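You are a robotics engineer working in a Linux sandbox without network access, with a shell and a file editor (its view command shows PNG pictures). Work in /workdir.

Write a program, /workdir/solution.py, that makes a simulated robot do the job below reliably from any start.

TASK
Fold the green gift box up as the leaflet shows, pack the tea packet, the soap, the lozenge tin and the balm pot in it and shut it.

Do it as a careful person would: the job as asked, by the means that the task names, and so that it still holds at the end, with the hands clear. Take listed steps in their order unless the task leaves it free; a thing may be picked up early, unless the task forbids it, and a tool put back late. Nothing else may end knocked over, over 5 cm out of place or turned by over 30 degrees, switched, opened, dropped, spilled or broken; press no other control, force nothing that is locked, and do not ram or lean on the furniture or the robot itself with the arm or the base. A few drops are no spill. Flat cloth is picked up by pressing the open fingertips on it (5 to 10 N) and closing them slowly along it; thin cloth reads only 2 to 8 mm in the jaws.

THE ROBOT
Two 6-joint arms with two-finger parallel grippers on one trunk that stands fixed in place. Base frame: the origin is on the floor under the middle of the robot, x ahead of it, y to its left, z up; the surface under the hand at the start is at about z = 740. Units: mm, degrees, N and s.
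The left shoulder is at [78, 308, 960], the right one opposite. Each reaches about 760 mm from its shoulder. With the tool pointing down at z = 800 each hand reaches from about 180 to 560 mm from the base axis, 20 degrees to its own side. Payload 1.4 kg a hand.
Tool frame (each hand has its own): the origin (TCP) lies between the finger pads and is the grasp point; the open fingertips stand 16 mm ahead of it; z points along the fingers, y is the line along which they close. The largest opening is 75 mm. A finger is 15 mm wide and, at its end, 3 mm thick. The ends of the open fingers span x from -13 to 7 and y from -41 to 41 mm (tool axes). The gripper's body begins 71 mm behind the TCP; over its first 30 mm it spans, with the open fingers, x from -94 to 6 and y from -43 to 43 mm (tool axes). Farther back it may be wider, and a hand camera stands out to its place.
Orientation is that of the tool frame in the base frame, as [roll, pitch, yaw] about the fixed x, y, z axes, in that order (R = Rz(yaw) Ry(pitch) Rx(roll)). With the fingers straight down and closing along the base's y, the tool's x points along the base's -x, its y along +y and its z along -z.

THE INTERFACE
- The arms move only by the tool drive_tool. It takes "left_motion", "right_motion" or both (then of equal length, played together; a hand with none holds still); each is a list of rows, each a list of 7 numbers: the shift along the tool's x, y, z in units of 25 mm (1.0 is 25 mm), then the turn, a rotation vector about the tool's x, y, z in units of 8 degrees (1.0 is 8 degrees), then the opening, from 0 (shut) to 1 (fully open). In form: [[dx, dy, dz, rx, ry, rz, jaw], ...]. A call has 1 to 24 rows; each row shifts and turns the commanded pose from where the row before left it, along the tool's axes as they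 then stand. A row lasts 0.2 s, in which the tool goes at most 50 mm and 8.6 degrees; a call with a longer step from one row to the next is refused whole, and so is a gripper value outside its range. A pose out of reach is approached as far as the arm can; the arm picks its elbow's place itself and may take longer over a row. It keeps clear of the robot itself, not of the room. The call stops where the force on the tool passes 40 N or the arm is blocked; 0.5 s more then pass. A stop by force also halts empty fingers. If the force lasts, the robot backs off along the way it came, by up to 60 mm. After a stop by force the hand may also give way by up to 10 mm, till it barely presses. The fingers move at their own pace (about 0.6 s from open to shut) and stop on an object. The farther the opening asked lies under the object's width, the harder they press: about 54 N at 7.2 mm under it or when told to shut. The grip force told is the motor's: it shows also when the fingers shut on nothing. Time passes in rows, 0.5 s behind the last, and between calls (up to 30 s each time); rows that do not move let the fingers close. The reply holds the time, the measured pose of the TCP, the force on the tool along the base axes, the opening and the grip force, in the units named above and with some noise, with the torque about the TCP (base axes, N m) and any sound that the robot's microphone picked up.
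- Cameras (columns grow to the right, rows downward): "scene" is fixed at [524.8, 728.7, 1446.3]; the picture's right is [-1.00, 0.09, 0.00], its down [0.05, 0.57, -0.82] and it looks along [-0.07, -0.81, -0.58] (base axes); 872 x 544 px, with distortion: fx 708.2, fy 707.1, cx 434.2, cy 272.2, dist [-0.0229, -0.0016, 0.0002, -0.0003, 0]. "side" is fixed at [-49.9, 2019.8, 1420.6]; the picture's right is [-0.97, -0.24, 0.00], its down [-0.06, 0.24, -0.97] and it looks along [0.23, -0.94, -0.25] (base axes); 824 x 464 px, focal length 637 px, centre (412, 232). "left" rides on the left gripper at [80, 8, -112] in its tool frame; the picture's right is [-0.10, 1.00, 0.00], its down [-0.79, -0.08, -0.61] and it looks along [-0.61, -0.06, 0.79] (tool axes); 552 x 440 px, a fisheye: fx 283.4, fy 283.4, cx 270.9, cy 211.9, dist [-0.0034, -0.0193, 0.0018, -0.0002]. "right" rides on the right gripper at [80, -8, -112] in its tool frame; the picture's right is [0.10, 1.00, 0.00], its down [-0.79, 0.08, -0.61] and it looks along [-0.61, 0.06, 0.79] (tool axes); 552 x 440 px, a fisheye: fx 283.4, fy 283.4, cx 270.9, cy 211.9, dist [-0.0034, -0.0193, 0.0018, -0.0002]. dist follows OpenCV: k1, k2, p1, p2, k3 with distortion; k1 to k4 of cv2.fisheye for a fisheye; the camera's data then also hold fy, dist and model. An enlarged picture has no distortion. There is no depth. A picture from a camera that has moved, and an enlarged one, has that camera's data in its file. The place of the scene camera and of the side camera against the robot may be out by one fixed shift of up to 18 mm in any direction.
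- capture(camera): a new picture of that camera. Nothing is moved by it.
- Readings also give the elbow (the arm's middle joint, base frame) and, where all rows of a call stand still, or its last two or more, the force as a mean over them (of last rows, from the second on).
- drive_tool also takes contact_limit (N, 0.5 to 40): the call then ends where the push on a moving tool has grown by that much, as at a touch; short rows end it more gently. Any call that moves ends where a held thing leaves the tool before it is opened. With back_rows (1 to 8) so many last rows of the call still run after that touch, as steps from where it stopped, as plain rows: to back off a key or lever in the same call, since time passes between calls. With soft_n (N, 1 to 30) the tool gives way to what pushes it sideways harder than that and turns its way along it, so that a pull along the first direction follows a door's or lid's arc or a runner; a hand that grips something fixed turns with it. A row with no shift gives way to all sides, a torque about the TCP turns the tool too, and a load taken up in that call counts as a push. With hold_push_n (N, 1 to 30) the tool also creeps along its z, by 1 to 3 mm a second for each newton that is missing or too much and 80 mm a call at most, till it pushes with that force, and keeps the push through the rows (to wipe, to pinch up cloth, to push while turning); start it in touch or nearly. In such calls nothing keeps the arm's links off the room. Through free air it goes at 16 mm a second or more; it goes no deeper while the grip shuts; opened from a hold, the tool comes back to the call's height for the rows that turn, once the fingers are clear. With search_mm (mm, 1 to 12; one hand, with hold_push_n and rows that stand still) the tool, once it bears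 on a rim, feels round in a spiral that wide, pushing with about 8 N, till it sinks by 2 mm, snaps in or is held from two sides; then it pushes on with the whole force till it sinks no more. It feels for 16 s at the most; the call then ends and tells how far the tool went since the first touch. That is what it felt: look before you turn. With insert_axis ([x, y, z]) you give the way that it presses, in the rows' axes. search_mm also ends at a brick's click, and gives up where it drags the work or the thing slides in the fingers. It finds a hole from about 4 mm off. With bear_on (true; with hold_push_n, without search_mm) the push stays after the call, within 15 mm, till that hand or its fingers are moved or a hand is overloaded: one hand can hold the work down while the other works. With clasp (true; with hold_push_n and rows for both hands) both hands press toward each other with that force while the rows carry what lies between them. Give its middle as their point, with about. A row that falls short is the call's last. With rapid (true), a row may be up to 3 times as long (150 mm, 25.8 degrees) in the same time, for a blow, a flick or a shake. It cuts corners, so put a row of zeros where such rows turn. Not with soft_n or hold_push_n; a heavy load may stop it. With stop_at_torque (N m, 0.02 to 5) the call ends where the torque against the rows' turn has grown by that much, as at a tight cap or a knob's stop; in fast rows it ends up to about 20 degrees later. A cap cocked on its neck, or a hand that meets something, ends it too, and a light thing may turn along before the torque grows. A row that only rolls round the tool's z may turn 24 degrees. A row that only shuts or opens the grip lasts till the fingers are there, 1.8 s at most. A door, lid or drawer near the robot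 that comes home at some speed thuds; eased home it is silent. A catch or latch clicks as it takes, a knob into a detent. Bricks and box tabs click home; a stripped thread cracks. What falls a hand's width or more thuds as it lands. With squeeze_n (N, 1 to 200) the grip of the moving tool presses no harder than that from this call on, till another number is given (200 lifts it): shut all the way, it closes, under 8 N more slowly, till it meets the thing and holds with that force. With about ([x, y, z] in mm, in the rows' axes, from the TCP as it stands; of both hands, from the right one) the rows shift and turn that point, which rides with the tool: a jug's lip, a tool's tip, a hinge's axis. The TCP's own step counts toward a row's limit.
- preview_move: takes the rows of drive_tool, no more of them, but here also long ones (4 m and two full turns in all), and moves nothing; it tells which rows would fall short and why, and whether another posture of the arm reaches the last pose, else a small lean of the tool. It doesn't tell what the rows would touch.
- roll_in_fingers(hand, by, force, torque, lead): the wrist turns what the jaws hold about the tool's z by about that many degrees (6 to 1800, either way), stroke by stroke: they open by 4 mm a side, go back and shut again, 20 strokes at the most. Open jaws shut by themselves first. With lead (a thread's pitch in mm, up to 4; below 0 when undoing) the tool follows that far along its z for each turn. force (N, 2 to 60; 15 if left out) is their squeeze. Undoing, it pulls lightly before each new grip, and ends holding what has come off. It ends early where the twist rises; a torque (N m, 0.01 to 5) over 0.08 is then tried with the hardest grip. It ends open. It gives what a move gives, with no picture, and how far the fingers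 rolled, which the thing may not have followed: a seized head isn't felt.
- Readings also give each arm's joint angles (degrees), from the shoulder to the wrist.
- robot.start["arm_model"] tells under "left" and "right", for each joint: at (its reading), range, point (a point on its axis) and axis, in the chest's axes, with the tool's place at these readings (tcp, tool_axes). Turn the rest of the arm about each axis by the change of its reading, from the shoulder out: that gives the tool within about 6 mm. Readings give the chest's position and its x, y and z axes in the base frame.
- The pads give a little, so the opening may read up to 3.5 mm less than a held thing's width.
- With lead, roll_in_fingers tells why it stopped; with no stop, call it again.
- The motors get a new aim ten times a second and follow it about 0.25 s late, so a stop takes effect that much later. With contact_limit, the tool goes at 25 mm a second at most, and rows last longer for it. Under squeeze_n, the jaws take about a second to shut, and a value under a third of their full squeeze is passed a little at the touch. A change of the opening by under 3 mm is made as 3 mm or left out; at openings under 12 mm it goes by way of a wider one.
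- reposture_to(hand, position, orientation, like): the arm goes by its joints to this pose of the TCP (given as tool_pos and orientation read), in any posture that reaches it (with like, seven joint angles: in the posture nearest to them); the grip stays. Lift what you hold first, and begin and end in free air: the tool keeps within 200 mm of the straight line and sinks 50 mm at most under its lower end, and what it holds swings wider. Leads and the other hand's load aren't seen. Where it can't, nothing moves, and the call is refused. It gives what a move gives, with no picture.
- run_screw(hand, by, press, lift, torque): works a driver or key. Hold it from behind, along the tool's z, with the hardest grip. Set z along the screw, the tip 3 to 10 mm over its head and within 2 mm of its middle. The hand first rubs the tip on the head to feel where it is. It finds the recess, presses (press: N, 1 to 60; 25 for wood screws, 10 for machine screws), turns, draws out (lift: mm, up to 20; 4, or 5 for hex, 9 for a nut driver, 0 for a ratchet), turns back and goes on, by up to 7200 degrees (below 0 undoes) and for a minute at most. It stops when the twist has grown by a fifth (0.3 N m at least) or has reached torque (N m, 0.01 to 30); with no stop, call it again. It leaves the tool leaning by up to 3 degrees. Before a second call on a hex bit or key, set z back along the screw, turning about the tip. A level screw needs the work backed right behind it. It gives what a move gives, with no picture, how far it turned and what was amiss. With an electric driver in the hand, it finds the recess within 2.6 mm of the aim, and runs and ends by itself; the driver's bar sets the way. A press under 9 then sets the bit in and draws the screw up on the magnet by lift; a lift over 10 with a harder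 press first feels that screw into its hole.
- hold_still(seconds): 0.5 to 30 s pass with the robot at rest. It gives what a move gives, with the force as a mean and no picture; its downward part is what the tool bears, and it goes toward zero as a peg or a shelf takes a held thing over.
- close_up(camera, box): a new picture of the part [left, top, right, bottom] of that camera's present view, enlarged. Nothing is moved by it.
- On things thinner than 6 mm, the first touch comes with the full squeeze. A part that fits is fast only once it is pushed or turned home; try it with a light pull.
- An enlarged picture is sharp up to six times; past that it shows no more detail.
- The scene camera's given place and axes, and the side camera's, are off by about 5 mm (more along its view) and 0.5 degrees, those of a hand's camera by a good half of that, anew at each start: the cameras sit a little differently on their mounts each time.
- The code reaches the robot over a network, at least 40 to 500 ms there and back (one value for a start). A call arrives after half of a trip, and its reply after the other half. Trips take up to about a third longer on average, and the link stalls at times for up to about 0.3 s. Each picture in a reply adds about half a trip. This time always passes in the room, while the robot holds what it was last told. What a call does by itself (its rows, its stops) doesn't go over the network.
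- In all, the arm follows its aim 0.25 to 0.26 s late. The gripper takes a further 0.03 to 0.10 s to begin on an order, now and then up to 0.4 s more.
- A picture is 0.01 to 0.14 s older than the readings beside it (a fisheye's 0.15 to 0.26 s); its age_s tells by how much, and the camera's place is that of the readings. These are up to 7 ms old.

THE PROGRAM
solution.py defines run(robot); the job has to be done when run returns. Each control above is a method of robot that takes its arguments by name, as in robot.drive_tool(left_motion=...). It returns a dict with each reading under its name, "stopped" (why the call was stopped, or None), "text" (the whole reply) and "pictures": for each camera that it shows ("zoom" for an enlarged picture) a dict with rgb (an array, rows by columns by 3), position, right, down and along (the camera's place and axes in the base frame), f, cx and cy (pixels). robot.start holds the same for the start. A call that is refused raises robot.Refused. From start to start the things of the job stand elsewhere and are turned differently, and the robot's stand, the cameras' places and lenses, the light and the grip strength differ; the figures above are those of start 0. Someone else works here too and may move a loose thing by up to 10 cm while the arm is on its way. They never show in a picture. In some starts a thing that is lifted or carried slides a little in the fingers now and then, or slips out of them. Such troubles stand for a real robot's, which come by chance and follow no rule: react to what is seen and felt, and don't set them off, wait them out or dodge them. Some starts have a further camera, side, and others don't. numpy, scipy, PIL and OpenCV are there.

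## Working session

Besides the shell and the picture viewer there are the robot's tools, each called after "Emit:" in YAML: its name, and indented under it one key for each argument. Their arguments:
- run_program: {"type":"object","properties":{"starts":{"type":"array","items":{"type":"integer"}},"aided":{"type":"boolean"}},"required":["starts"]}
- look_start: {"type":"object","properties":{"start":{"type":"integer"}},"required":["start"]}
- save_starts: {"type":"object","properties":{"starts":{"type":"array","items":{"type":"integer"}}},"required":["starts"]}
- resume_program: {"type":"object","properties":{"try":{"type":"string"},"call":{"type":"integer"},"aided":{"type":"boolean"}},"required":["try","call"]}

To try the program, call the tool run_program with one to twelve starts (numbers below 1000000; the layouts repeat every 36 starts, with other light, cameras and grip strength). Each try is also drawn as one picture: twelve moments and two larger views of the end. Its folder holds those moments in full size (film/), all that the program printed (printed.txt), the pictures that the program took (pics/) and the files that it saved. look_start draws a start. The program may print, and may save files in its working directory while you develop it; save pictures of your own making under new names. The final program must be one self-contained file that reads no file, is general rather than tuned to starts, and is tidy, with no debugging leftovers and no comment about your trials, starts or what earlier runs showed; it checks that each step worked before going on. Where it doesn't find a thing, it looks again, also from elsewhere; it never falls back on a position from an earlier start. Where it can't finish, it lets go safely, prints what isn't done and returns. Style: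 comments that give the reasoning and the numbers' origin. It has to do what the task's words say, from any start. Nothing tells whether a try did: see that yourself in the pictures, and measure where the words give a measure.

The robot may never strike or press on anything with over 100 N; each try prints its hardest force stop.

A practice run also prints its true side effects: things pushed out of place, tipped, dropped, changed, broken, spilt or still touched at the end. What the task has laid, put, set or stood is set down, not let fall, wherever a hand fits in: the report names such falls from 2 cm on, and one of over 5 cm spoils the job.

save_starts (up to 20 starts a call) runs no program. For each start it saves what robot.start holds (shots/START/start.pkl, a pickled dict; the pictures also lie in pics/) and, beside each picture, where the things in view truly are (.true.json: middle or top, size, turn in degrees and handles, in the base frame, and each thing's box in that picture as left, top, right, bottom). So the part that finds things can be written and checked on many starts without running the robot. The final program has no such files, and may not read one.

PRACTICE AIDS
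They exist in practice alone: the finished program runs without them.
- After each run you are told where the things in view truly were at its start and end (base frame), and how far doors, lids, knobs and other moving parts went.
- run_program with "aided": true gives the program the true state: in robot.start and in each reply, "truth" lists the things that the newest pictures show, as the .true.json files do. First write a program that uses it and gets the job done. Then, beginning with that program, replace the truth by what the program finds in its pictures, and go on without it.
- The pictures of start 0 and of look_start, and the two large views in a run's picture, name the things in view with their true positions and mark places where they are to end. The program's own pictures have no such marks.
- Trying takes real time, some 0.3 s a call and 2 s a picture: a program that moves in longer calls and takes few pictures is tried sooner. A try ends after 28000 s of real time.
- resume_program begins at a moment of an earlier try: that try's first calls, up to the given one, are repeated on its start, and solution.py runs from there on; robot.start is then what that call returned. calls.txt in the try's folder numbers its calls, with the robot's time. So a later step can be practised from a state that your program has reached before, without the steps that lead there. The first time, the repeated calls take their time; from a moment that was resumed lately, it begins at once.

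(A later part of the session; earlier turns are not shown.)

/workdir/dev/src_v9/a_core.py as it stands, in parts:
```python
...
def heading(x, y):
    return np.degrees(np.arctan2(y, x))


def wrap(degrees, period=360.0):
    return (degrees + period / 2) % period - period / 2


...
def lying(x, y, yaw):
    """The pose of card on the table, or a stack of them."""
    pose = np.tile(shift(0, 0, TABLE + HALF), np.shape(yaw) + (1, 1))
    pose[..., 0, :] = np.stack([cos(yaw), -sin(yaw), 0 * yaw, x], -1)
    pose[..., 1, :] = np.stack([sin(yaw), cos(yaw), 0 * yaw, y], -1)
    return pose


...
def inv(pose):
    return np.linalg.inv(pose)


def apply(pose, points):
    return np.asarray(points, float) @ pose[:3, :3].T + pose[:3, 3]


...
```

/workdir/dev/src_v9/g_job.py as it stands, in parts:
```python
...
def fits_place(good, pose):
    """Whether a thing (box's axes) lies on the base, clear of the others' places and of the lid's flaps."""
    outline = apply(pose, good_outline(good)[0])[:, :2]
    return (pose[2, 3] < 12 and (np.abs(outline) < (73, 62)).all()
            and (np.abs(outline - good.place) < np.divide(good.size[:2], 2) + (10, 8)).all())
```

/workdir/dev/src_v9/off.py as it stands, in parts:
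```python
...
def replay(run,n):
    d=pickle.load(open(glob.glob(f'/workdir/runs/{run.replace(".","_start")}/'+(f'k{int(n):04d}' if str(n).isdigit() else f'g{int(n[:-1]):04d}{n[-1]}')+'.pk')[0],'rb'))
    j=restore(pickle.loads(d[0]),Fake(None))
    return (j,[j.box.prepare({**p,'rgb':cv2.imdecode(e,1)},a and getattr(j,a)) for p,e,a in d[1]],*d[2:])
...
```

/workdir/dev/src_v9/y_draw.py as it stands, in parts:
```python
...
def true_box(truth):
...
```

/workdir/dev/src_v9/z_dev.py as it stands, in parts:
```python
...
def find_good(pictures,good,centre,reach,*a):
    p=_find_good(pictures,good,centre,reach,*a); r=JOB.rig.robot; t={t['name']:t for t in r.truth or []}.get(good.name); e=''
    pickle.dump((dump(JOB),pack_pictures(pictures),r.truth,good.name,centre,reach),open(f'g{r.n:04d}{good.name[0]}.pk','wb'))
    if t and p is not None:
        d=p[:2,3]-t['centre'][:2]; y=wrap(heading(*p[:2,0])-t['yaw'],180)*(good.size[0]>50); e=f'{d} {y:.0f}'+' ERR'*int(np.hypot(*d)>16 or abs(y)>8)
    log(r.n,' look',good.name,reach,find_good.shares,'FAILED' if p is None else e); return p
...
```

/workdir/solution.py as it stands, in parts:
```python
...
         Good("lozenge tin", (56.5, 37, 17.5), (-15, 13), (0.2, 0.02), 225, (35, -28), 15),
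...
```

```bash
cd /workdir/src; cat d_goods.py z_dev.py; cat mk; cat full.py
```

```text
# --------------------------------------------------------------------------
# The goods and the table
# --------------------------------------------------------------------------

BOARD = TABLE + 8   # top of the board on which the goods lie
LEVELS = (BOARD, TABLE + 1, TABLE + 21)   # on it, on the table or the card, on one another
# Size, less rounded edges; range of hues; least depth of colour in dim and in bright light; the
# brightness past which that colour can't be told from sunlit wood; place in the box; grip.
# The places leave 16 mm for a finger before and behind each thing, and keep the lid's flaps free.
Good = namedtuple("Good", "name size hues depths bleached place squeeze")
GOODS = [Good("tea packet", (66, 46, 20), (56, 105), (0.25, 0.13), 195, (28, 30), 10),
         Good("soap", (60, 42, 20), (-100, -20), (0.06, 0.01), 230, (-36, -25), 15),
         Good("lozenge tin", (56.5, 37, 17.5), (-15, 13), (0.2, 0.02), 225, (35, -28), 15),
         Good("balm pot", (44.5, 44.5, 18.5), (-170, -100), (0.08, 0.02), 205, (-42, 32), 15)]


def likeness(picture, good):
    """How much each pixel is of this thing's colour: 0 to 1, and a half where bleached."""
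    # Sun and glare wash a colour out, but hardly change its hue.
    rgb = cv2.GaussianBlur(picture.rgb, (0, 0), 0.7)
    tint = np.moveaxis(-np.diff(rgb), 2, 0) / (rgb.sum(2) + 15)   # red less green, green less blue
    hue, least = heading(*tint), np.interp(rgb.max(2), (80, 250), good.depths)
    like = (np.clip(0.5 + np.minimum(hue - good.hues[0], good.hues[1] - hue) / 10, 0, 1)
            * np.clip(0.5 + (np.hypot(*tint) - least) / np.minimum(least, 0.07), 0, 1))
    return np.float32(np.maximum(like, np.clip(0.25 + (rgb[..., 1] - good.bleached) / 60, 0, 0.5)))


def good_outline(good):
    """Points round the foot of a thing, and their outward normals."""
    length, width, _ = good.size
    if length == width:
        normals = np.array([(cos(angle), sin(angle), 0) for angle in range(0, 360, 15)])
        return normals * width / 2, normals
    normals = np.repeat([(1, 0, 0), (0, 1, 0), (-1, 0, 0), (0, -1, 0)], 6, 0)
    along = np.cross(UP, normals) * np.tile(np.linspace(-0.8, 0.8, 6), 4)[:, None]
    return (normals + along) * good.size / 2, normals


def fit_good(pictures, likes, good, near, most=90):
    """The pose of a thing's foot within 18 mm and `most` degrees of a guess, and how much of its outline shows."""
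    flat_points, flat_normals = good_outline(good)
    steps = np.linspace(-1, 1, 13)
    slides = np.array(corners(steps, steps, [0.0]))
    for reach, swing in ((18, most), (6, most / 4), (2, most / 16)):
        scores = np.zeros((len(steps), len(slides)))
        seen = np.full_like(scores, 8)   # a few points in view prove little
        for row, step in enumerate(steps):
            pose = near @ turn(UP * step * swing)
            points, normals = apply(pose, flat_points), flat_normals @ pose[:3, :3].T
            for picture, like in zip(pictures, likes):
                # The outline is the foot on the near side and the top on the far one.
                far = ((picture.pose[:3, 3] - points) * normals).sum(1) < 0
                rim = points + np.outer(far, pose[:3, 2]) * good.size[2] + reach * (slides @ near[:3, :3].T)[:, None]
                for offset in np.array([1, 2, 4]) * max(1, reach / 12, 0.8 / picture.per_mm(near[:3, 3])):
                    inner, outer = (picture.pixels(rim + s * offset * normals) for s in (-1, 1))
                    clear = picture.clear[picture.cells(outer)]
                    scores[row] += ((picture.sample(like, inner) - picture.sample(like, outer)) * clear).sum(1)
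                    seen[row] += clear.sum(1)
        best = np.unravel_index(scores.argmax(), scores.shape)
        near = near @ shift(*reach * slides[best[1]]) @ turn(UP * steps[best[0]] * swing)
    return near, scores[best] / seen[best]


def fit_depth(picture, good, near):
    """The same from one close picture, in which the thing's size tells how far off it is."""
    likes, most = [likeness(picture, good)], 24 * (good.size[0] > good.size[1])
    near, _ = fit_good([picture], likes, good, near, most)
    sight = near[:3, 3] + 10 * UP - picture.pose[:3, 3]
    rises = np.linspace(-12.5, 12.5, 11)   # the hand's height may be out by about that
    poses, shares = zip(*(fit_good([picture], likes, good, shift(*sight / sight[2] * rise) @ near, most / 4)
                          for rise in rises))
    scores = shares - (rises / 45) ** 2
    pose = poses[scores.argmax()]
    pose[:3, 3] = np.average(poses, 0, np.maximum(0, scores - scores.max() + 0.06))[:3, 3]
    return pose, scores.max()


def find_good(pictures, good, centre, reach, likely=None):
    """The pose of a thing that lies within reach of `centre`, or None.

    In doubt it lies at the height of `centre`, and near the point `likely`.
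    """
    def merit(fit):
        place = fit[0][:3, 3]
        return (fit[1] - min(0.2, abs(place[2] - centre[2]) / 35)
                - (0 if likely is None else np.linalg.norm(place - likely) / 800))

    cell = 4.0
    span = np.arange(-reach - 60, reach + 60, cell)
    grid = np.stack(np.meshgrid(span, span, [0.0]), -1)[:, :, 0] + centre
    likes = [likeness(picture, good) for picture in pictures]
    plan, seen = 0, 0.01
    for picture, like in zip(pictures, likes):
        at = picture.pixels(grid + UP * good.size[2] / 2)
        plan += picture.sample(like * picture.clear, at)
        seen += picture.sample(np.float32(picture.clear), at)
    # A patch of the thing's size stands out; a large cloth of its colour does not.
    patch = cv2.blur(plan / seen, (9, 9)) - 1.3 * cv2.blur(plan / seen, (31, 31))
    patch[np.linalg.norm(grid - centre, axis=2) > reach] = -1
    fits = []
    while len(fits) < 9 and patch.max() > 0.1:
        spot = grid[np.unravel_index(patch.argmax(), patch.shape)]
        patch[np.linalg.norm(grid - spot, axis=2) < 45] = -1
        fits += [fit_good(pictures, likes, good, shift(*spot[:2], level)) for level in LEVELS]
    pose, _ = max((fit for fit in fits if fit[1] > 0.25), key=merit, default=(None, 0))
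    find_good.shares = [round(float(f[1]), 2) for f in fits]
    return pose


def find_border(pictures, mix, points, angles, gaps):
    """The straight line on the table at which its wood ends, as (nx, ny, 0, -distance); or None.

    The wood is the higher in that `mix` of the colours' logarithms. The line's
    normal has one of the angles, and one of the gaps parts it from the points.
    """
    tones = [np.log(cv2.GaussianBlur(picture.rgb, (0, 0), 1) + 5) @ np.float32(mix) for picture in pictures]
    best = (8, None)   # as much as 160 mm of a clear border in one picture
    for angle in angles:
        normal = np.array([cos(angle), sin(angle), 0])
        distances = (points @ normal).min() - gaps
        line = np.outer(np.arange(-600, 600, 10), np.cross(UP, normal)) + UP * TABLE
        scores = 0
        for picture, tone in zip(pictures, tones):
            inner, outer = (picture.pixels(line + np.outer(distances + s, normal)[:, None]) for s in (7, -7))
            step = np.clip(picture.sample(tone, inner) - picture.sample(tone, outer), -0.5, 0.5)
            scores += (step * picture.clear[picture.cells(inner)] * picture.clear[picture.cells(outer)]).sum(1)
        if scores.max() > best[0]:
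            best = scores.max(), np.r_[normal, -distances[scores.argmax()]]
    return best[1]


def find_room(pictures, blank, goods):
    """The free part of the table about the blank's corners and the goods' middles.

    Gives the lines at which the table ends, and those at which something stands on it.
    """
    def line(normal, points, beyond):
        return np.r_[normal, beyond - (points @ normal).min()]

    # The floor is darker than the table; a corner of the blank may hang over.
    both = np.vstack([blank, goods])
    edge = find_border(pictures, (0, 1, 0), both, range(-60, 61), np.arange(-60, 120, 3))
    edge = line(np.eye(3)[0], both, 0) if edge is None else edge
    # The leaflet stands about opposite, and is less red.
    leaflet = find_border(pictures, (1, 0, -1), blank, heading(*-edge[:2]) + np.arange(-25, 26), np.arange(9, 220, 3))
    leaflet = line(-edge[:3], both, 10) if leaflet is None else leaflet - (0, 0, 0, 10)
    # On the left the board ends 55 mm from a thing's middle; on the right the table is bare for 300 mm.
    left = np.cross(UP, edge[:3])
    return np.array([edge, line(left, blank, 280)]), np.array([leaflet, line(-left, goods[[(goods @ left).argmin()]], -55)])


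import pickle,base64,zlib,traceback,time
np.set_printoptions(precision=1,suppress=True,linewidth=200)
LOG=open('log.txt','w')
def log(*a): print(*a,file=LOG); LOG.flush()
class Proxy:
    def __init__(s,robot,n=0): s.robot=robot; s.start=robot.start; s.truth=robot.start.get('truth'); s.n=n; s.t=0; s.stops=''
    def __getattr__(s,name):
        if name=='Refused': return s.robot.Refused
        def call(**kw):
            s.n+=1; r=getattr(s.robot,name)(**kw); s.truth=r.get('truth',s.truth); s.t=r.get('t',s.t)
            if name=='drive_tool':
                odd=[l[:250] for l in r['text'].split('\n') if not l.startswith(('t:','left_','right_','chest','left joints','right joints','stops so far'))]
                if odd: log(s.n,' NOTE',*[re.sub(r' \(the readings.*|out of reach, approached as far as the arm can: |\(1 is at the shoulder\)|the force on the tool passed its limit','',o) for o in odd],*(['J',*np.int32(r[('left' if 'left hand' in odd[0] else 'right')+'_joint angles'])[[0,1,3,4,5,6]]] if re.search('limit|reach',odd[0]) else []))
            return r
        return call
def fmt(a): return ' '.join(f'{SHORT[f]}:{v:.0f}' for f,v in a.items() if abs(v)>1.5)
LAST={}
def changed(a):
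    d={f:v for f,v in a.items() if abs(v-LAST.get(f,0))>1.4}; LAST.update(d); return ' '.join(f'{SHORT[f]}:{v:.0f}' for f,v in d.items())
def truth_text():
    t=JOB.rig.robot.truth
    if not t: return ''
    b=true_box(t); tl=[x['tilt'] for x in t if x['name']=='green gift box']
    return '| '+(' '.join(f'{v:.0f}' for v in b)+(f' tilt{tl[0]}' if tl[0]>1 else '') if b is not None else '')+' '+changed(true_angles(t))+tab(true_angles(t))
def tab(t):
    a,b,c=(t.get(k,0) for k in('front','top','inner'))
    return ' TAB %.1f %.2f'%(-75.6-48.4*cos(a)-6*cos(a+b)-49.4*cos(a+b+c),48.4*sin(a)+6*sin(a+b)+49.4*sin(a+b+c)) if a+b+c>250 and not JOB.box.locked else ''
def snapshot(name,pts=None):
    p=JOB.box.close_up(JOB.box.outline() if pts is None else pts); cv2.imwrite(f's{JOB.rig.robot.n:04d}_{name.split()[0]}.jpg',np.uint8(p.rgb[:,:,::-1]))
def note(tag,snap=False,arm=None):
    arms=arm if isinstance(arm,tuple) else (arm or JOB.right,)
    if snap and SNAPS: snapshot(tag,apply(arms[0].pose,TIP)+np.array(corners((-70,70),(-70,70),(-10,70))))
    elif TRUTH: JOB.rig.robot.close_up(camera='scene',box=near_box(apply(arms[0].pose,TIP)))
    out=[]
    for a in arms:
        tip=abs(a.way.at[2]-16)<.1; at=pad(np.sign(round(a.way.at[1],1)),a.width) if tip else TIP; B=inv(JOB.box.pose); i=lambda v:','.join(f'{x:.0f}' for x in v)
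        out.append(f'{a.name[0]}[{i(apply(B@a.pose,at))}] lag[{i(apply(B@a.way.pose,a.way.at if tip else TIP)-apply(B@a.pose,at))}] F[{i(B[:3,:3]@a.force)}] w{a.width:.0f}/{a.grip:.0f} e{a.joints[2]:.0f}')
    log(JOB.rig.robot.n,tag,*out,truth_text())
SNAPS=True; TRUTH=False
def near_box(p):
    w=Picture(JOB.rig.robot.start['pictures']['scene']); JOB.box.place_cameras(w); u,v=w.pixels(p); return [int(u-50),int(v-40),int(u+50),int(v+40)]
def dump(job):
    r=job.rig.robot; job.rig.robot=None; s=dict(n=r.n,start={k:v for k,v in r.start.items() if k not in('pictures','truth')},clicks=job.rig.clicks,
        cams={k:{**{a:b for a,b in v.items() if a!='rgb'},'shape':v['rgb'].shape} for k,v in r.start['pictures'].items()},
        arms=[a.__dict__|{'way':tuple(a.way)} for a in job.rig.arms],box={k:v for k,v in job.box.__dict__.items() if k not in('rig','latest')},
        job={k:v for k,v in job.__dict__.items() if k not in('rig','left','right','box')}); job.rig.robot=r
    return pickle.dumps(s)
def pack_pictures(pictures): return [({k:v for k,v in p.data.items() if k!='rgb'},cv2.imencode('.jpg',np.uint8(p.rgb),[cv2.IMWRITE_JPEG_QUALITY,96,cv2.IMWRITE_JPEG_SAMPLING_FACTOR,cv2.IMWRITE_JPEG_SAMPLING_FACTOR_444])[1],p.arm and p.arm.name) for p in pictures]
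_learn=Tracker.learn
def learn(self,pictures):
    st=dump(JOB); s0=self.state.copy(); ok=_learn(self,pictures); r=JOB.rig.robot
    pickle.dump((st,pack_pictures(pictures),r.truth),open(f'k{r.n:04d}.pk','wb'))
    err=''
    if r.truth:
        b=true_box(r.truth); ta=true_angles(r.truth); d={f:self.angle(f)-v for f,v in ta.items() if abs(self.angle(f)-v)>(10 if f in('top','inner') else 4.5)}
        if d: err+=' ERR '+fmt(d)
        if b is not None and (np.hypot(*(self.state[:2]-b[:2]))>18 or abs(wrap(self.state[2]-b[2]))>3): err+=f' PLACE {b}'
    log(r.n,' look',''.join(p.arm.name[0] if p.arm else 's' for p in pictures),'' if ok else 'FAILED','%d/%d'%self.agreement,' '.join(f'{v:.0f}' for v in self.state[:3]%[1e9,-1e9,360]),err,'#',fmt({f:self.angle(f) for f in FOLDS}))
    return ok
Tracker.learn=learn
_find_good=find_good
def find_good(pictures,good,centre,reach,*a):
    p=_find_good(pictures,good,centre,reach,*a); r=JOB.rig.robot; t={t['name']:t for t in r.truth or []}.get(good.name); e=''
    pickle.dump((dump(JOB),pack_pictures(pictures),r.truth,good.name,centre,reach),open(f'g{r.n:04d}{good.name[0]}.pk','wb'))
    if t and p is not None:
        d=p[:2,3]-t['centre'][:2]; y=wrap(heading(*p[:2,0])-t['yaw'],180)*(good.size[0]>50); e=f'{d} {y:.0f}'+' ERR'*int(np.hypot(*d)>16 or abs(y)>8)
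    log(r.n,' look',good.name,reach,find_good.shares,'FAILED' if p is None else e); return p
def traced(cls,name):
    f=getattr(cls,name)
    def g(self,*a):
        n=self.rig.robot.n; open(f'ck_{n}.pk','wb').write(dump(JOB)); tag=name+''.join(' '+(SHORT.get(x,x) if isinstance(x,str) else x.name if isinstance(x,Good) else '%d,%d,%d'%(*x[:2,3],heading(*x[:2,0])%360)) for x in a[:1])
        try: r=f(self,*a)
        except Trouble as e: log(n,tag,'!!',str(e)[:45]); raise
        log(n,tag,truth_text() or '~ '+changed({f:self.box.angle(f) for f in FOLDS})); return r
    setattr(cls,name,g)
for _n in 'slide carry pinch flatten fold_ear crease_top roll_front press_tabs crease_back shut_lid pack'.split(): traced(Job,_n)
def run(robot):
    global JOB,print
    import builtins; _p=builtins.print; print=lambda *a,**k: _p(*a,**k) if k else None
    if CHECK:
        s=pickle.loads(zlib.decompress(base64.b64decode(CHECK))); JOB=restore(s,Proxy(robot,s['n']))
    else: JOB=Job(Proxy(robot))
    t0=time.time()
    try: script(JOB)
    except Trouble as e: log('TROUBLE',e)
    except Exception: log(traceback.format_exc())
    log('end',JOB.rig.robot.n,JOB.rig.robot.t,'real',round(time.time()-t0))
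VERBOSE=SPLIT=False; SNAP_AT=()
_play=Bench.play
def play(self,arm,*ways,**o):
    import sys
    f=sys._getframe(1); tag=f'{f.f_code.co_name[:5]}{f.f_lineno-f.f_code.co_firstlineno}'
    for part in ([[w] for w in ways] if SPLIT and tag in SPLIT else [ways]):
        _play(self,arm,*part,**o)
        if VERBOSE is True or VERBOSE and tag in VERBOSE: note(tag,tag in SNAP_AT,arm)
Bench.play=play
#!/usr/bin/env python3
# mk script.py [run# mark] -> solution.py (dev build)
import sys,glob,base64,zlib,pickle,py_compile
s=''.join(open(f).read() for f in sorted(glob.glob('/workdir/src/[a-z]_*.py')))+open('/workdir/src/'+sys.argv[1]).read()
ck=None
if len(sys.argv)>2:
    m=sys.argv[3]; f=glob.glob(f'/workdir/runs/{sys.argv[2].replace(".","_start")}/'+(f'k{int(m[1:]):04d}.pk' if m[0]=='k' else f'ck_{m}.pk'))[0]; b=open(f,'rb').read(); b=pickle.loads(b)[0] if m[0]=='k' else b; ck=base64.b64encode(zlib.compress(b)).decode(); print('resume',f.split('/')[-2],pickle.loads(b)['n'])
open('/workdir/solution.py','w').write(s+f'\nCHECK={ck!r}\n'); py_compile.compile('/workdir/solution.py',doraise=True)
FIRST,LAST_STEP=0,7
def script(j):
    for what,step in j.steps()[FIRST:LAST_STEP]:
        step()
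        if step==j.survey: log(j.rig.robot.n,'room',[(round(heading(*l[:2])),round(l[3])) for l in (*j.rims,*j.bounds)])
```

```bash
cd /workdir/src; ./lg 076.91 500 900 | cut -c1-260 | head -70
```

```text
== 076_start91; >398,-171,168; 505 pack tea packet rbe:88; 538 pack soap; 561 pack lozenge tin; 588 pack lozenge tin; 613 pack lozenge tin; 635 pack lozenge tin; 657 pack lozenge tin; 681 pack lozenge tin; TROUBLE it did not come right in 6 tries; end 703 1157
```

```bash
cd /workdir/src; ./l2 076.91 500 710 | cut -c1-200 | head -60; cat t10.py | cut -c1-300; ls ../runs/076_start91/g0[56]*
```

```text
== 076_start91
505  look rs  328/411 411 -168 184  
507  look r  102/120 411 -168 184  
516  look rs  296/343 390 -167 169  
505 carry 387,-168,168 | 398 -171 168 bac:32
519  look tea packet 30 [0.25, 0.2, 0.24, 0.49, 0.41, 0.1] [-7.7  4.8] -0
530  look r  148/206 390 -167 169  
536  look r  152/190 392 -169 169  
538  look tea packet 30 [0.45, 0.53, 0.26, 0.25, 0.53, 0.19] [-7.5  3.1] 2
505 pack tea packet | 398 -171 168
541  look soap 30 [0.57, 0.51, 0.28, 0.57, 0.29, 0.35] [-8.3 11.9] 1
551  look r  129/166 392 -169 168  
559  look r  129/151 391 -168 168  
561  look soap 30 [0.5, 0.5, 0.28] [-4.8  4. ] -0
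538 pack soap | 398 -171 168
565  look lozenge tin 30 [0.5, 0.34, 0.3] [-8.2 -4. ] -0
577  look l  172/214 392 -168 168  
586  look l  209/230 394 -166 168  
588  look lozenge tin 30 [0.36, 0.48, 0.27, 0.17, 0.35, 0.15] [-9.3  4.9] 1
561 pack lozenge tin | 398 -171 168
592  look lozenge tin 30 [0.24, 0.54, 0.34] [-10.3   3.5] -1
602  look r  141/164 394 -167 168  
611  look r  184/209 393 -167 168  
613  look lozenge tin 30 [0.48, 0.62, 0.34] [-8.3  4.3] -1
588 pack lozenge tin | 398 -171 168
616  look lozenge tin 30 [0.29, 0.59, 0.26] [-9.3  4.7] -1
627  look r  142/183 392 -167 168  
633  look r  182/210 391 -166 168  
635  look lozenge tin 30 [0.37, 0.51, 0.37] [0.9 1.6] -0
613 pack lozenge tin | 398 -169 168
638  look lozenge tin 30 [0.33, 0.43, 0.39] [0.5 0.1] -3
649  look r  144/183 391 -166 167  
655  look r  181/214 391 -165 167  
657  look lozenge tin 30 [0.4, 0.64, 0.33] [-9.   3.5] -0
635 pack lozenge tin | 398 -167 167
660  look lozenge tin 30 [0.36, 0.59, 0.33] [-9.5  3.8] -0
670  look r  145/180 391 -165 167  
679  look r  188/215 390 -164 168  
681  look lozenge tin 30 [0.4, 0.52, 0.33] [-8.6  2.8] 1
657 pack lozenge tin | 395 -167 168
684  look lozenge tin 30 [0.28, 0.42, 0.23] [-9.3  3.7] -0
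692  look r  142/183 389 -164 167  
701  look r  191/212 388 -162 167  
703  look lozenge tin 30 [0.37, 0.51, 0.38] [1.1 0.1] -0
681 pack lozenge tin | 393 -164 167
TROUBLE it did not come right in 6 tries
end 703 1157.4 real 2017
# t10.py run.start/NNx ... : replay goods searches, draw
from off import *
ims=[]
for a in sys.argv[1:]:
    run,n=a.split('/'); j,ps,t,name,c,reach=replay(run,n); g=[g for g in GOODS if g.name==name][0]; T={x['name']:x for x in t}
    p=find_good(ps,g,c,reach); print(a,find_good.shares,None if p is None else (p[:2,3]-T[name]['centre'][:2],round(wrap(heading(*p[:2,0])-T[name]['yaw'],180))))
    for q in ps:
        u=q.pixels(np.array(T[name]['centre'],float)); r=int(90*q.per_mm(np.array(T[name]['centre'],float))); im=np.uint8(q.rgb[:,:,::-1]*(.6+.4*q.clear[...,None])); lk=np.uint8(255*likeness(q,g))[...,None].repeat(3,2)
        top=q.pixels(np.array(T[name]['centre'],float)+[0,0,10]); v=q.rgb[q.cells(top)]; print('  ',v,np.round(100*-np.diff(v)/(v.sum()+15)))
        for i in(im,lk):
            o=cv2.resize(cv2.getRectSubPix(i,(2*r,2*r),tuple(u)),(300,300))
            if p is not None:
                for w in q.pixels(apply(p,good_outline(g)[0]+UP*g.size[2])): cv2.circle(o,tuple(int(x) for x in (w-u)*150/r+150),1,(0,0,255),-1)
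            ims.append(o)
mosaic(ims,8,1760)
../runs/076_start91/g0519t.pk
../runs/076_start91/g0538t.pk
../runs/076_start91/g0541s.pk
../runs/076_start91/g0561s.pk
../runs/076_start91/g0565l.pk
../runs/076_start91/g0588l.pk
../runs/076_start91/g0592l.pk
../runs/076_start91/g0613l.pk
../runs/076_start91/g0616l.pk
../runs/076_start91/g0635l.pk
../runs/076_start91/g0638l.pk
../runs/076_start91/g0657l.pk
../runs/076_start91/g0660l.pk
../runs/076_start91/g0681l.pk
../runs/076_start91/g0684l.pk
```

```bash
cd /workdir/src; cat > t22.py <<'E'
from off import *
for n in '588 592 613 616 635 638 657 660 681 684 703'.split():
    j,ps,t,name,c,reach=replay('076.91',n+'l'); g=GOODS[2]; T={x['name']:x for x in t}
    p=find_good(ps,g,c,reach); q=inv(j.box.pose)@p
    b=true_box(t); tq=apply(inv(lying(*b)),T[name]['centre'])
    print(n,np.round(q[:3,3],1),round(heading(*q[:2,0])),fits_place(g,q),'true',np.round(tq,1),round(wrap(T[name]['yaw']-b[2],180)),np.round(c,1))
E
python3 t22.py | cut -c1-200; cat t13.py | cut -c1-250
```

```text
588 [ 27.2 -27.6   0.2] 179 True true [ 44.9 -28.3  10.2] 0 [ 365.5 -131.5  741.6]
592 [ 29.2 -25.2   0.2] 180 True true [ 44.9 -28.3  10.2] 0 [ 350.7 -129.1  741. ]
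613 [ 52.7 -31.4   0.2] 178 False true [ 49.6 -31.4  10.2] 0 [ 364.  -132.5  741.6]
616 [ 53.4 -31.4   0.2] 179 False true [ 49.6 -31.4  10.2] 0 [ 347.7 -125.7  741. ]
635 [ 25.5 -28.9   0.2] 179 True true [ 32.7 -28.6  10.2] -1 [ 363.1 -131.1  741.6]
638 [ 24.9 -27.3   0.2] 178 False true [ 32.7 -28.6  10.2] -1 [ 372.9 -132.4  741. ]
657 [ 49.6 -27.8   0.2] 180 False true [ 47.4 -27.4  10.2] -1 [ 363.5 -129.6  741.6]
660 [ 50.6 -27.8   0.2] 180 False true [ 47.4 -27.4  10.2] -1 [ 349.  -126.5  741. ]
681 [ 58.6 -31.1   0.2] -178 False true [ 55.  -31.7  10.2] 1 [ 361.9 -129.3  741.6]
684 [ 59.6 -31.5   0.2] -179 False true [ 55.  -31.7  10.2] 1 [ 339.4 -121.2  741. ]
703 [ 26.2 -27.7   0.2] 178 True true [ 31.1 -28.1  10.2] 0 [ 360.  -127.2  741.6]
# t13.py run[.start]... : where the goods truly lie in the box after each change
from off import *
for a in sys.argv[1:]:
  for d in sorted(glob.glob('/workdir/runs/'+a.replace('.','_start')+('' if '.' in a else '*'))):
    last={}; print('\n'+d[-11:],end=': ')
    for f in sorted(glob.glob(d+'/[kg]0*.pk')+glob.glob(d+'/[kg]1*.pk'),key=lambda f:f.split('/')[-1][1:5]):
        r=pickle.load(open(f,'rb')); t=r[2]; b=true_box(t or [])
        if b is None: continue
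        for g in GOODS:
            for x in t:
                if x['name']==g.name:
                    p=apply(inv(lying(*b)),x['centre'])
                    if abs(p[:2]).max()<100 and np.linalg.norm(p-last.get(g.name,1e3))>3:
                        last[g.name]=p; print(int(f.split('/')[-1][1:5]),(r[1][0][2] or 's')[0],g.name[:4],'%d,%d'%tuple(p[:2]-g.place),'%d°'%wrap(x['yaw']-b[2],180) if g.name[0]!='b' else '','z%d'%p[2] if p[2]>12 else '',end='; ')
```

```bash
cd /workdir/src; python3 t10.py 076.91/565l 076.91/613l 076.91/638l 076.91/660l | cut -c1-200; sed -n 1,140p c_see.py
```

```text
076.91/565l [0.5, 0.34, 0.3] (array([-8. , -4.1]), 0)
   [152.  36.  35.] [49.  0.]
   [136.  79.  78.] [19.  0.]
076.91/613l [0.36, 0.47, 0.31] (array([-8.6,  4.4]), -1)
   [255. 212. 199.] [6. 2.]
   [248. 173. 165.] [12.  1.]
076.91/638l [0.34, 0.43, 0.39] (array([0.8, 0. ]), -1)
   [246. 189. 174.] [9. 2.]
   [255. 227. 218.] [4. 1.]
076.91/660l [0.26, 0.41, 0.34] (array([-9.7,  3.7]), 1)
   [253. 209. 196.] [7. 2.]
   [218. 137. 129.] [16.  2.]
# --------------------------------------------------------------------------
# Pictures
# --------------------------------------------------------------------------

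# One open finger's outline in its hand's picture, as lines in tool axes with the
# number of points to take on each; averaged from pictures of both hands.
FINGER_LINES = [((6.7, 57.3, -45.7), (6.1, 44.2, -12.9), 10),
                ((6.1, 44.2, -12.9), (5.5, 40.2, 12.8), 8),
                ((4.9, 39.6, 15.7), (4.3, 38.0, 15.9), 3),
                ((2.5, 37.5, 15.9), (-7.4, 37.0, 13.7), 3),
                ((-7.4, 37.0, 13.7), (-41.1, 38.1, -28.2), 12)]


def corners(xs, ys, zs):
    return [(x, y, z) for x in xs for y in ys for z in zs]


def hand_parts(width):
    """Corners (tool axes) of the two fingers, the gripper's body and the wrist."""
    fingers = [corners((-9, 6), (s * width / 2, s * (width / 2 + 3)), [16])
               + corners((-62, 7), (s * width / 2, s * (width / 2 + 23)), (-54, -70)) for s in (1, -1)]
    return [np.array(part, float) for part in (
        *fingers, corners((-100, 7), (-62, 62), (-70, -90)),
        corners((-85, 0), (-42, 42), (-90, -260)))]


class Picture:
    """A picture and its lens. `pose` is the camera's as given, until it is corrected."""

    DIRECTIONS = 12   # edge directions told apart

    def __init__(self, data, arm=None):
        self.data, self.arm = data, arm
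        self.rgb = np.asarray(data["rgb"], np.float32)
        self.given = frame(data["right"], data["down"], data["along"], data["position"])
        self.pose = self.given
        self.clear = np.ones(self.rgb.shape[:2], np.uint8)   # 0 where the robot is in the way
        self.green = cv2.GaussianBlur(self.rgb[..., 1] - self.rgb[..., 0], (0, 0), 0.6)
        # The card has a fifth to a third more green than red; wood has less.
        self.card = ((self.green > 0.14 * self.rgb[..., 1] + 2)
                     & (self.rgb[..., 1] > 0.95 * self.rgb[..., 2]))

    def pixels(self, points, pose=None):
        """Columns and rows at which points of the base frame show."""
        pose = self.pose if pose is None else pose
        x, y, z = np.moveaxis((points - pose[:3, 3]) @ pose[:3, :3], -1, 0)
        data = self.data
        k = data.get("dist")
        if data.get("model") == "fisheye":
            off = np.hypot(x, y) + 1e-9
            angle = np.minimum(np.arctan2(off, z), 1.7)
            scale = angle * np.polyval([*k[3::-1], 1], angle ** 2) / off
        else:
            scale = 1 / np.maximum(z, 1.0)
            if k is not None:
                scale *= np.polyval([k[1], k[0], 1], np.minimum((x * x + y * y) * scale ** 2, 2))
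        return np.stack([data["f"] * x * scale + data["cx"] - 0.5,
                         data.get("fy", data["f"]) * y * scale + data["cy"] - 0.5], -1)

    def per_mm(self, points):
        return self.data["f"] / np.linalg.norm(points - self.pose[:3, 3], axis=-1)

    def edge_pixels(self, points, along, pose=None):
        """Where edge points show, and the edges' normals in the picture."""
        at = self.pixels(points, pose)
        run = unit(self.pixels(points + 0.1 * along, pose) - at)
        return at, np.stack([-run[..., 1], run[..., 0]], -1)

    @staticmethod
    def sample(image, at):
        """The image at a grid of pixels, 0 outside it."""
        at = at.astype(np.float32)
        return cv2.remap(image, at[..., 0], at[..., 1], cv2.INTER_LINEAR)

    def cells(self, at):
        """Rows and columns for looking pixels up; what is outside goes to the border."""
        size = self.clear.shape
        return tuple(np.clip(np.round(at[..., 1 - k]), 0, size[k] - 1).astype(int) for k in (0, 1))

    def mask_robot(self, arms):
        """Mark the border and what the hands and forearms hide."""
        self.clear[:] = 1
        for arm in arms:
            pose = arm.pose
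            _, points, _ = arm.chain(arm.joints + arm.offsets)
            cube = np.array(corners(*[(-35, 35)] * 3))
            links = [np.vstack([points[k] + cube, points[k + 1] + cube]) for k in (1, 2)]
            for part in [apply(pose, part) for part in hand_parts(arm.width)] + links:
                # Midpoints too, since a fisheye bends straight edges.
                part = ((part[:, None] + part) / 2).reshape(-1, 3)
                part = part[unit(part - self.pose[:3, 3]) @ self.pose[:3, 2] > 0.1]
                if len(part) > 2:
                    cv2.fillConvexPoly(self.clear, cv2.convexHull(self.pixels(part).astype(np.int32)), 0)
        if self.data.get("model") == "fisheye":
            rows, columns = np.indices(self.clear.shape)
            # The corners beyond this radius are black.
            self.clear[np.hypot(columns - self.data["cx"], rows - self.data["cy"]) > self.data["f"]] = 0
        self.clear = cv2.erode(self.clear, np.ones((9, 9)), borderValue=0)

    def map_edges(self):
        """For each direction, every pixel's distance to where green ends that way."""
        near = np.ones((5, 5), np.uint8)
        level = np.maximum(cv2.dilate(self.green, near), 6) / (cv2.dilate(np.uint8(self.card), near) + 1e-6)
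        fall = [-cv2.Sobel(self.green, cv2.CV_32F, *order) / 8 / level for order in ((1, 0), (0, 1))]
        # An edge loses at least a sixth of the green from one pixel to the next.
        edges = cv2.Canny(*(np.int16(1000 * np.clip(f, -5, 5)) for f in fall), 130, 190, L2gradient=True) > 0
        facing = heading(*fall)
        step = 360 / self.DIRECTIONS
        self.distances = np.array([
            cv2.distanceTransform(np.uint8(~(edges & (np.abs(wrap(facing - k * step)) < step))), cv2.DIST_L2, 3)
            for k in range(self.DIRECTIONS)])

    def edge_distance(self, at, normals):
        """Distance to the nearest like edge, and whether the place can be seen."""
        direction = np.round(heading(normals[..., 0], normals[..., 1]) * self.DIRECTIONS / 360)
        cells = self.cells(at)
        return self.distances[(direction.astype(int) % self.DIRECTIONS, *cells)], self.clear[cells] > 0

    def steepest_fall(self, image, at, normals, reach):
        """Along each normal: where the image falls most, and its values before and after."""
        steps = np.arange(-reach - 1.5, reach + 1.6, 0.25)
        profile = self.sample(image, at[:, None] + normals[:, None] * steps[:, None])
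        fall = cv2.blur(profile[:, 3:-9] - profile[:, 9:-3], (3, 1))
        best, rows = fall.argmax(1), np.arange(len(at))
        return steps[6:-6][best], profile[rows, best], profile[rows, best + 12]


def find_mount(picture, mount):
    """A hand camera's true place on its hand, from the outline of the open fingers.

    None where they do not stand out dark against what lies behind them.
    """
    points, along = [], []
    for a, b, count in FINGER_LINES:
        points += [np.add(a, np.subtract(b, a) * (k + 0.5) / count) for k in range(count)]
        along += [unit(np.subtract(b, a))] * count
    points = np.vstack([points, np.multiply(points, (1, -1, 1))])
    along = np.vstack([along, np.multiply(along, (-1, 1, -1))])
    darkness, error = -picture.rgb.max(2), np.zeros(6)
    for reach in (22, 12, 6, 3, 2):
```

View /tmp/a.png

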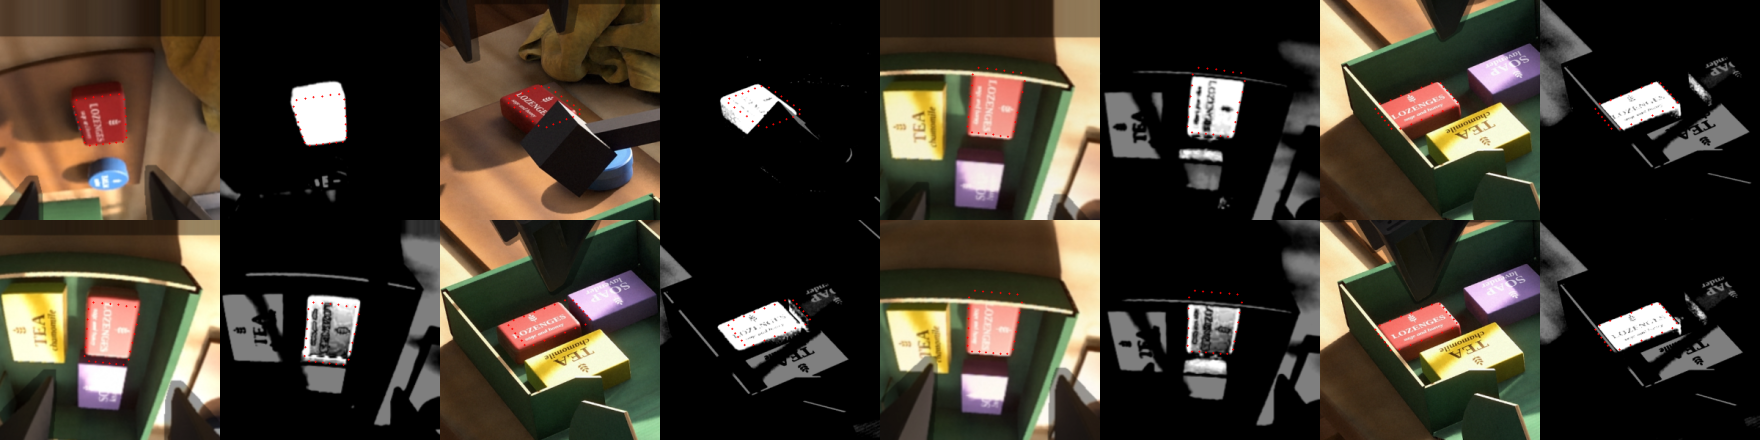

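```bash
cd /workdir/src; sed -n 140,440p c_see.py
```

```text
    for reach in (22, 12, 6, 3, 2):
        at, normals = picture.edge_pixels(points, along, mount @ nudge(error))
        offset, inside, outside = picture.steepest_fall(darkness, at, normals, reach)
        found, sharp = at + normals * offset[:, None], outside < 1.2 * inside - 3

        def misses(values):
            miss = ((picture.pixels(points, mount @ nudge(values)) - found) * normals).sum(1)
            return np.r_[miss * sharp, values[:3] / 8, values[3:] / 0.6]

        fit = least_squares(misses, error, loss="cauchy", f_scale=max(0.5, reach / 5))
        error = fit.x
    return mount @ nudge(error) if np.mean(sharp & (np.abs(fit.fun[:-6]) < 1)) > 0.8 else None


# --------------------------------------------------------------------------
# Following the blank, and the arms' errors along with it
# --------------------------------------------------------------------------

class Tracker:
    """A Kalman filter that is fed the blank's edges as the cameras show them.

    The hands lie up to 15 mm and 5 degrees off their readings. The blank is a
    known shape on a known plane, so every picture of it also tells about those
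    errors, and they are part of the state.
    """

    PLACE = slice(0, 3)     # the base's x, y and heading
    ANGLES = slice(3, 17)   # the folds
    SCENE = slice(17, 23)   # the scene camera's shift and turn
    # For each arm: six joint offsets, six values of passing play, its footing.
    ARMS = {"left": 23, "right": 41}
    PLAY = np.array([0.2, 0.2, 0.25, 0.4, 0.4, 0.4])   # scatter between pictures, degrees

    def __init__(self, rig):
        self.rig = rig
        self.state = np.zeros(59)
        arm = np.r_[[1.0, 1.5, 2, 2, 2.5, 2], self.PLAY, [2.0] * 3, [0.4] * 3]
        self.spread = np.diag(np.r_[[20.0, 20, 4], [0.3] * 14, [12.0] * 3, [0.5] * 3, arm, arm] ** 2)
        pictures = rig.robot.start["pictures"]
        self.given_mounts = {arm.name: inv(arm.reading) @ Picture(pictures[arm.name]).given
                             for arm in rig.arms}
        self.mounts = {}
        self.latest = []                 # the pictures last learnt from
        self.outcomes = [{}]             # sets of angles, one of which the last move has left
        self.loose = set()               # folds that have been worked on
        self.locked = set()              # folds that can no longer move
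        self.watched = EDGE_IS_CUT.copy()   # the edge points in use

    @property
    def pose(self):
        return lying(*self.state[self.PLACE])

    def poses(self):
        return panel_poses(self.pose, self.state[self.ANGLES])

    def angle(self, fold):
        return self.state[3 + FOLDS.index(fold)]

    def fold_frame(self, fold):
        """Origin amid the fold, y along it, x the way its flap points when flat."""
        panel = PANELS[fold]
        return (self.poses()[NAMES.index(panel.parent)]
                @ frame(panel.out, np.cross(UP, panel.out), UP, panel.hinge))

    def forget(self, first, values, doubts):
        part = slice(first, first + len(values))
        self.state[part] = values
        self.spread[part, :] = self.spread[:, part] = 0
        self.spread[part, part] = np.diag(np.square(doubts))

    def expect(self, fold, angle=None, doubt=3.0):
        """Say what a fold's angle should be after a move (None: as it was)."""
        if fold not in self.locked:
            self.loose.add(fold)
            doubt = min(doubt, 4) if fold == "top" else doubt   # too narrow to be searched for
            self.forget(3 + FOLDS.index(fold), [self.angle(fold) if angle is None else angle], [doubt])

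    def watch_creases(self, *panels):
        """Once these panels stand, their creases may show as outlines too."""
        self.watched |= np.isin(NAMES, panels)[EDGE_OWNERS]

    def expect_place(self, pose=None, doubt=8.0):
        """Say where the base should be after a move (None: where it was)."""
        pose = self.pose if pose is None else pose
        self.forget(0, [*pose[:2, 3], heading(*pose[:2, 0])], [doubt, doubt, doubt / 3])
        for fold in self.loose - self.locked - {"top"}:   # any touch may bend a standing flap a little
            self.spread[(3 + FOLDS.index(fold),) * 2] += 4

    def place_cameras(self, *pictures):
        """Pass the state on to the arms and the pictures.

        Each picture also learns which part of the state moves its camera, and how.
        """
        for arm in self.rig.arms:
            errors = self.state[self.ARMS[arm.name]:]
            arm.offsets, arm.footing = errors[:6] + errors[6:12], nudge(errors[12:18], WORK)
        for picture in pictures:
            arm = picture.arm
            if arm is None:
                picture.pose = nudge(self.state[self.SCENE], picture.given[:3, 3]) @ picture.given
                picture.part, picture.twists = self.SCENE, nudge_twists(picture.pose[:3, 3])
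                continue
            given = self.given_mounts[arm.name]
            joints = arm.solve(picture.given @ inv(given))
            tool, points, axes = arm.chain(joints + arm.offsets)
            picture.pose = arm.footing @ tool @ self.mounts.get(arm.name, given)
            picture.part = slice(self.ARMS[arm.name], self.ARMS[arm.name] + 18)
            picture.twists = np.vstack([twists(points, axes)] * 2 + [nudge_twists(WORK)])

    def prepare(self, data, arm=None):
        picture = Picture(data, arm)
        if arm and arm.name not in self.mounts and arm.width > WIDE - 0.6:
            mount = find_mount(picture, self.given_mounts[arm.name])
            if mount is not None:
                self.mounts[arm.name] = mount
        self.place_cameras(picture)
        picture.mask_robot(self.rig.arms)
        return picture

    def capture(self, arm=None):
        """A new picture from an arm's camera, or else from the scene camera."""
        name = arm.name if arm else "scene"
        return self.prepare(self.rig.robot.capture(camera=name)["pictures"][name], arm)

    def close_up(self, points):
        """The part of the scene camera's view that holds the points, enlarged."""
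        whole = Picture(self.rig.robot.start["pictures"]["scene"])
        self.place_cameras(whole)
        at, size = whole.pixels(points), np.array(whole.clear.shape[::-1])
        low = np.clip(at.min(0) - 20, 0, size - 60)
        box = [int(v) for v in (*low, *np.clip(at.max(0) + 20, low + 50, size - 1))]
        return self.prepare(self.rig.robot.close_up(camera="scene", box=box)["pictures"]["zoom"])

    def outline(self):
        """All corners of all panels."""
        return np.vstack([apply(pose, np.c_[panel.outline, np.zeros(len(panel.outline))])
                          for pose, panel in zip(self.poses(), PANELS.values())])

    def mask_walls(self, picture, point):
        """Mark in a picture the panels whose planes part the camera from a point."""
        for k, pose in enumerate(self.poses()):
            if np.prod(apply(inv(pose), [picture.pose[:3, 3], point])[:, 2]) < 0:
                at = picture.pixels(apply(pose, EDGE_POINTS[EDGE_OWNERS == k]))
                cv2.fillPoly(picture.clear, [np.int32(at)], 0)
        return picture

    def look(self, *arms, scene=False):
        """Take pictures and learn from them. False where they do not fit the blank."""
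        pictures = [self.capture(arm) for arm in arms]
        return self.learn(pictures + [self.close_up(self.outline())] if scene else pictures)

    def edges(self, picture, chosen=True):
        return showing_edges(self.poses(), picture.pose[:3, 3], picture.data["f"], self.watched & chosen)

    def find_flat_blank(self, picture):
        """Match the flat outline to the green in a plan view. Gives the share that fits."""
        cell = 5.0
        x, y = np.meshgrid(np.arange(-250, 1150, cell), np.arange(-950, 950, cell))
        at = picture.pixels(np.stack([x, y, np.full_like(x, TABLE)], -1))
        # Green speaks for the blank, bare table against it, hidden places say nothing.
        plan = picture.sample(np.float32(np.where(picture.card, 1, -1) * picture.clear), at)
        best = (-np.inf,)
        for yaw in range(0, 360, 3):
            stencil = np.zeros((131, 131), np.float32)
            for panel in PANELS.values():
                outline = panel.outline @ turn(UP * yaw)[:2, :2].T / cell + 65
                cv2.fillPoly(stencil, [np.int32(np.round(outline))], 1)
            _, score, _, (column, row) = cv2.minMaxLoc(cv2.matchTemplate(plan, stencil, cv2.TM_CCORR))
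            best = max(best, (score / stencil.sum(), x[0, column + 65], y[row + 65, 0], yaw))
        self.forget(0, best[1:], [15, 15, 3])
        return best[0]

    def search_place(self, pictures, chosen, reach):
        """Slide and turn the model over the table to where most chosen edges agree."""
        steps = np.linspace(-1, 1, 13)
        slides = np.array(corners(steps, steps, [0.0]))
        while reach > 2:
            turns = [turn(UP * step * reach / 3, self.pose[:3, 3]) for step in steps]
            # Where the edges leave a choice, the smaller change wins.
            scores = -2 * (np.square(slides).sum(1) + np.square(steps)[:, None])
            for picture in pictures:
                points, along, _ = self.edges(picture, chosen)
                normals = picture.edge_pixels(points, along)[1]
                slack = 1.5 + reach / 5 * picture.per_mm(points)
                for row, turned in zip(scores, turns):
                    distance, clear = picture.edge_distance(
                        picture.pixels(apply(turned, points) + reach * slides[:, None]), normals)
                    row += (np.maximum(0, 1 - distance / slack) * clear).sum(1)
            spin, slide = np.unravel_index(scores.argmax(), scores.shape)
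            self.state[self.PLACE] += reach * np.r_[slides[slide, :2], steps[spin] / 3]
            reach /= 4

    def search_angle(self, pictures, k, chosen, doubt):
        """Swing fold k to where most of the chosen edges agree."""
        expected, step = self.state[3 + k], max(1.0, doubt / 8)
        best = (-np.inf, expected)
        for angle in np.arange(max(-20, expected - 3 * doubt), min(170, expected + 3 * doubt), step):
            self.state[3 + k] = angle
            score = -((angle - expected) / doubt) ** 2
            for picture in pictures:
                points, along, _ = self.edges(picture, chosen)
                distance, clear = picture.edge_distance(*picture.edge_pixels(points, along))
                slack = 1.5 + (1 + step / 2) * picture.per_mm(points)
                score += (np.maximum(-0.2, 1 - distance / slack) * clear).sum()
            best = max(best, (score, angle))
        self.state[3 + k] = best[1]

    def measure(self, picture, reach):
        """Distances from the model's edges to the picture's (nan: none), their slopes and panels.

        The unit is a pixel, but no less than the 0.7 mm to which the model is true.
        """
        points, along, index = self.edges(picture)
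        at, normals = picture.edge_pixels(points, along)
        seen = picture.clear[picture.cells(at)] > 0
        points, index, at, normals = points[seen], index[seen], at[seen], normals[seen]
        slope = np.zeros((len(points), len(self.state)))
        if not seen.any():
            return np.zeros(0), slope, index
        offset, inside, outside = picture.steepest_fall(picture.green, at, normals, reach)
        offset[(inside < 5) | (outside > 0.5 * inside)] = np.nan
        pull = np.stack([((picture.pixels(points + 0.1 * e) - at) * normals).sum(1) * 10
                         for e in np.eye(3)], 1)
        wrench = np.hstack([pull, np.cross(points, pull)])
        folds = np.array([self.fold_frame(fold) for fold in FOLDS])
        slope[:, self.PLACE] = wrench @ nudge_twists(self.pose[:3, 3])[[0, 1, 5]].T
        slope[:, self.ANGLES] = (wrench @ twists(folds[:, :3, 3], -folds[:, :3, 1]).T
                                 * MOVED_BY[EDGE_OWNERS[index]])
        slope[:, picture.part] = -wrench @ picture.twists.T
        size = np.maximum(1, 0.7 * picture.per_mm(points))
        # In deep shade the card shows no green, so a miss there says nothing.
        telling = ~np.isnan(offset) | (picture.rgb[..., 1][picture.cells(at - 3 * normals)] > 50)
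        return (offset / size)[telling], (slope / size[:, None])[telling], EDGE_OWNERS[index][telling]

    def fit(self, pictures):
        """Move the state to the pictures. Gives its new spread, and for each panel
        how many of its edge points should show and how many do."""
        self.place_cameras(*pictures)
        before, weight = self.state.copy(), np.linalg.inv(self.spread)

        # Coarse: the place from the panels that are known, then the others in turn.
        doubts = np.sqrt(self.spread.diagonal()[self.ANGLES])
        unsure = doubts > 4
        drift, camera = np.eye(len(self.state), 2), pictures[0].twists
        drift[pictures[0].part] = -(camera[:, :3] + np.cross(camera[:, 3:], self.pose[:3, 3]))[:, :2]
        reach = 3 * np.sqrt((drift.T @ self.spread @ drift).diagonal().max())
        self.search_place(pictures, ~(MOVED_BY & unsure).any(1)[EDGE_OWNERS], max(reach, 6))
        for k in np.flatnonzero(unsure):
            unsure[k] = False
            panels = MOVED_BY[:, k] & ~(MOVED_BY & unsure & (doubts > 10)).any(1)
            self.search_angle(pictures, k, panels[EDGE_OWNERS], doubts[k])

        # Fine: Gauss-Newton steps on the distances to the edges.
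        for reach in (8, 6, 4, 3, 2, 2, 2):
            offset, slope, owners = map(np.concatenate, zip(*(self.measure(p, reach) for p in pictures)))
            trust = np.nan_to_num(1 / (1 + (offset / (reach / 3)) ** 2))
            total = weight + slope.T @ (slope * trust[:, None])
            self.state += np.linalg.solve(
                total, slope.T @ np.nan_to_num(trust * offset) + weight @ (before - self.state))
            self.place_cameras(*pictures)
        return (np.linalg.inv(total), np.bincount(owners, minlength=len(NAMES)),
                np.bincount(owners, np.abs(offset) < 1.2, len(NAMES)))

    def learn(self, pictures):
        """Learn from pictures. False, with nothing changed, where they do not fit the blank."""
        for picture in pictures:
            picture.map_edges()
            if picture.arm:
                self.forget(self.ARMS[picture.arm.name] + 6, np.zeros(6), self.PLAY)
        self.latest = pictures
        state, spread = self.state, self.spread
        best, trials = (-np.inf, state, spread), [(outcome, set()) for outcome in self.outcomes]
        self.agreement = 0, 0
        for outcome, doubted in trials:
            self.state, self.spread = state.copy(), spread.copy()
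            for fold in {*outcome, *doubted}:
                self.expect(fold, outcome.get(fold), 35 if fold in doubted else 3)
            expected = self.state.copy()
            after, shown, found = self.fit(pictures)
            # One edge of a flap may line up with another by chance, so a fold
            # that is far from where it should be has to explain more.
            surprise = np.abs(self.state - expected)[self.ANGLES].max() / 4 + 2 * len(doubted)
            score = found.sum() - 0.2 * shown.sum() - surprise
            if score > best[0] and found.sum() >= max(25, 0.55 * shown.sum()):
                best = score, self.state, after
                self.agreement = int(found.sum()), int(shown.sum())
            # A panel whose edges are missing is not where it was thought to be.
            missing = {fold for fold, n, k in zip(FOLDS, shown[1:], found[1:])
                       if n >= 8 and k < 0.45 * n} & self.loose - self.locked
            if missing - doubted and found.sum() > 0.3 * shown.sum():
                trials.append((outcome, doubted | missing))
        score, self.state, self.spread = best
        self.place_cameras(*pictures)
        if score > -np.inf:
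            self.outcomes = [{}]
        return score > -np.inf
```

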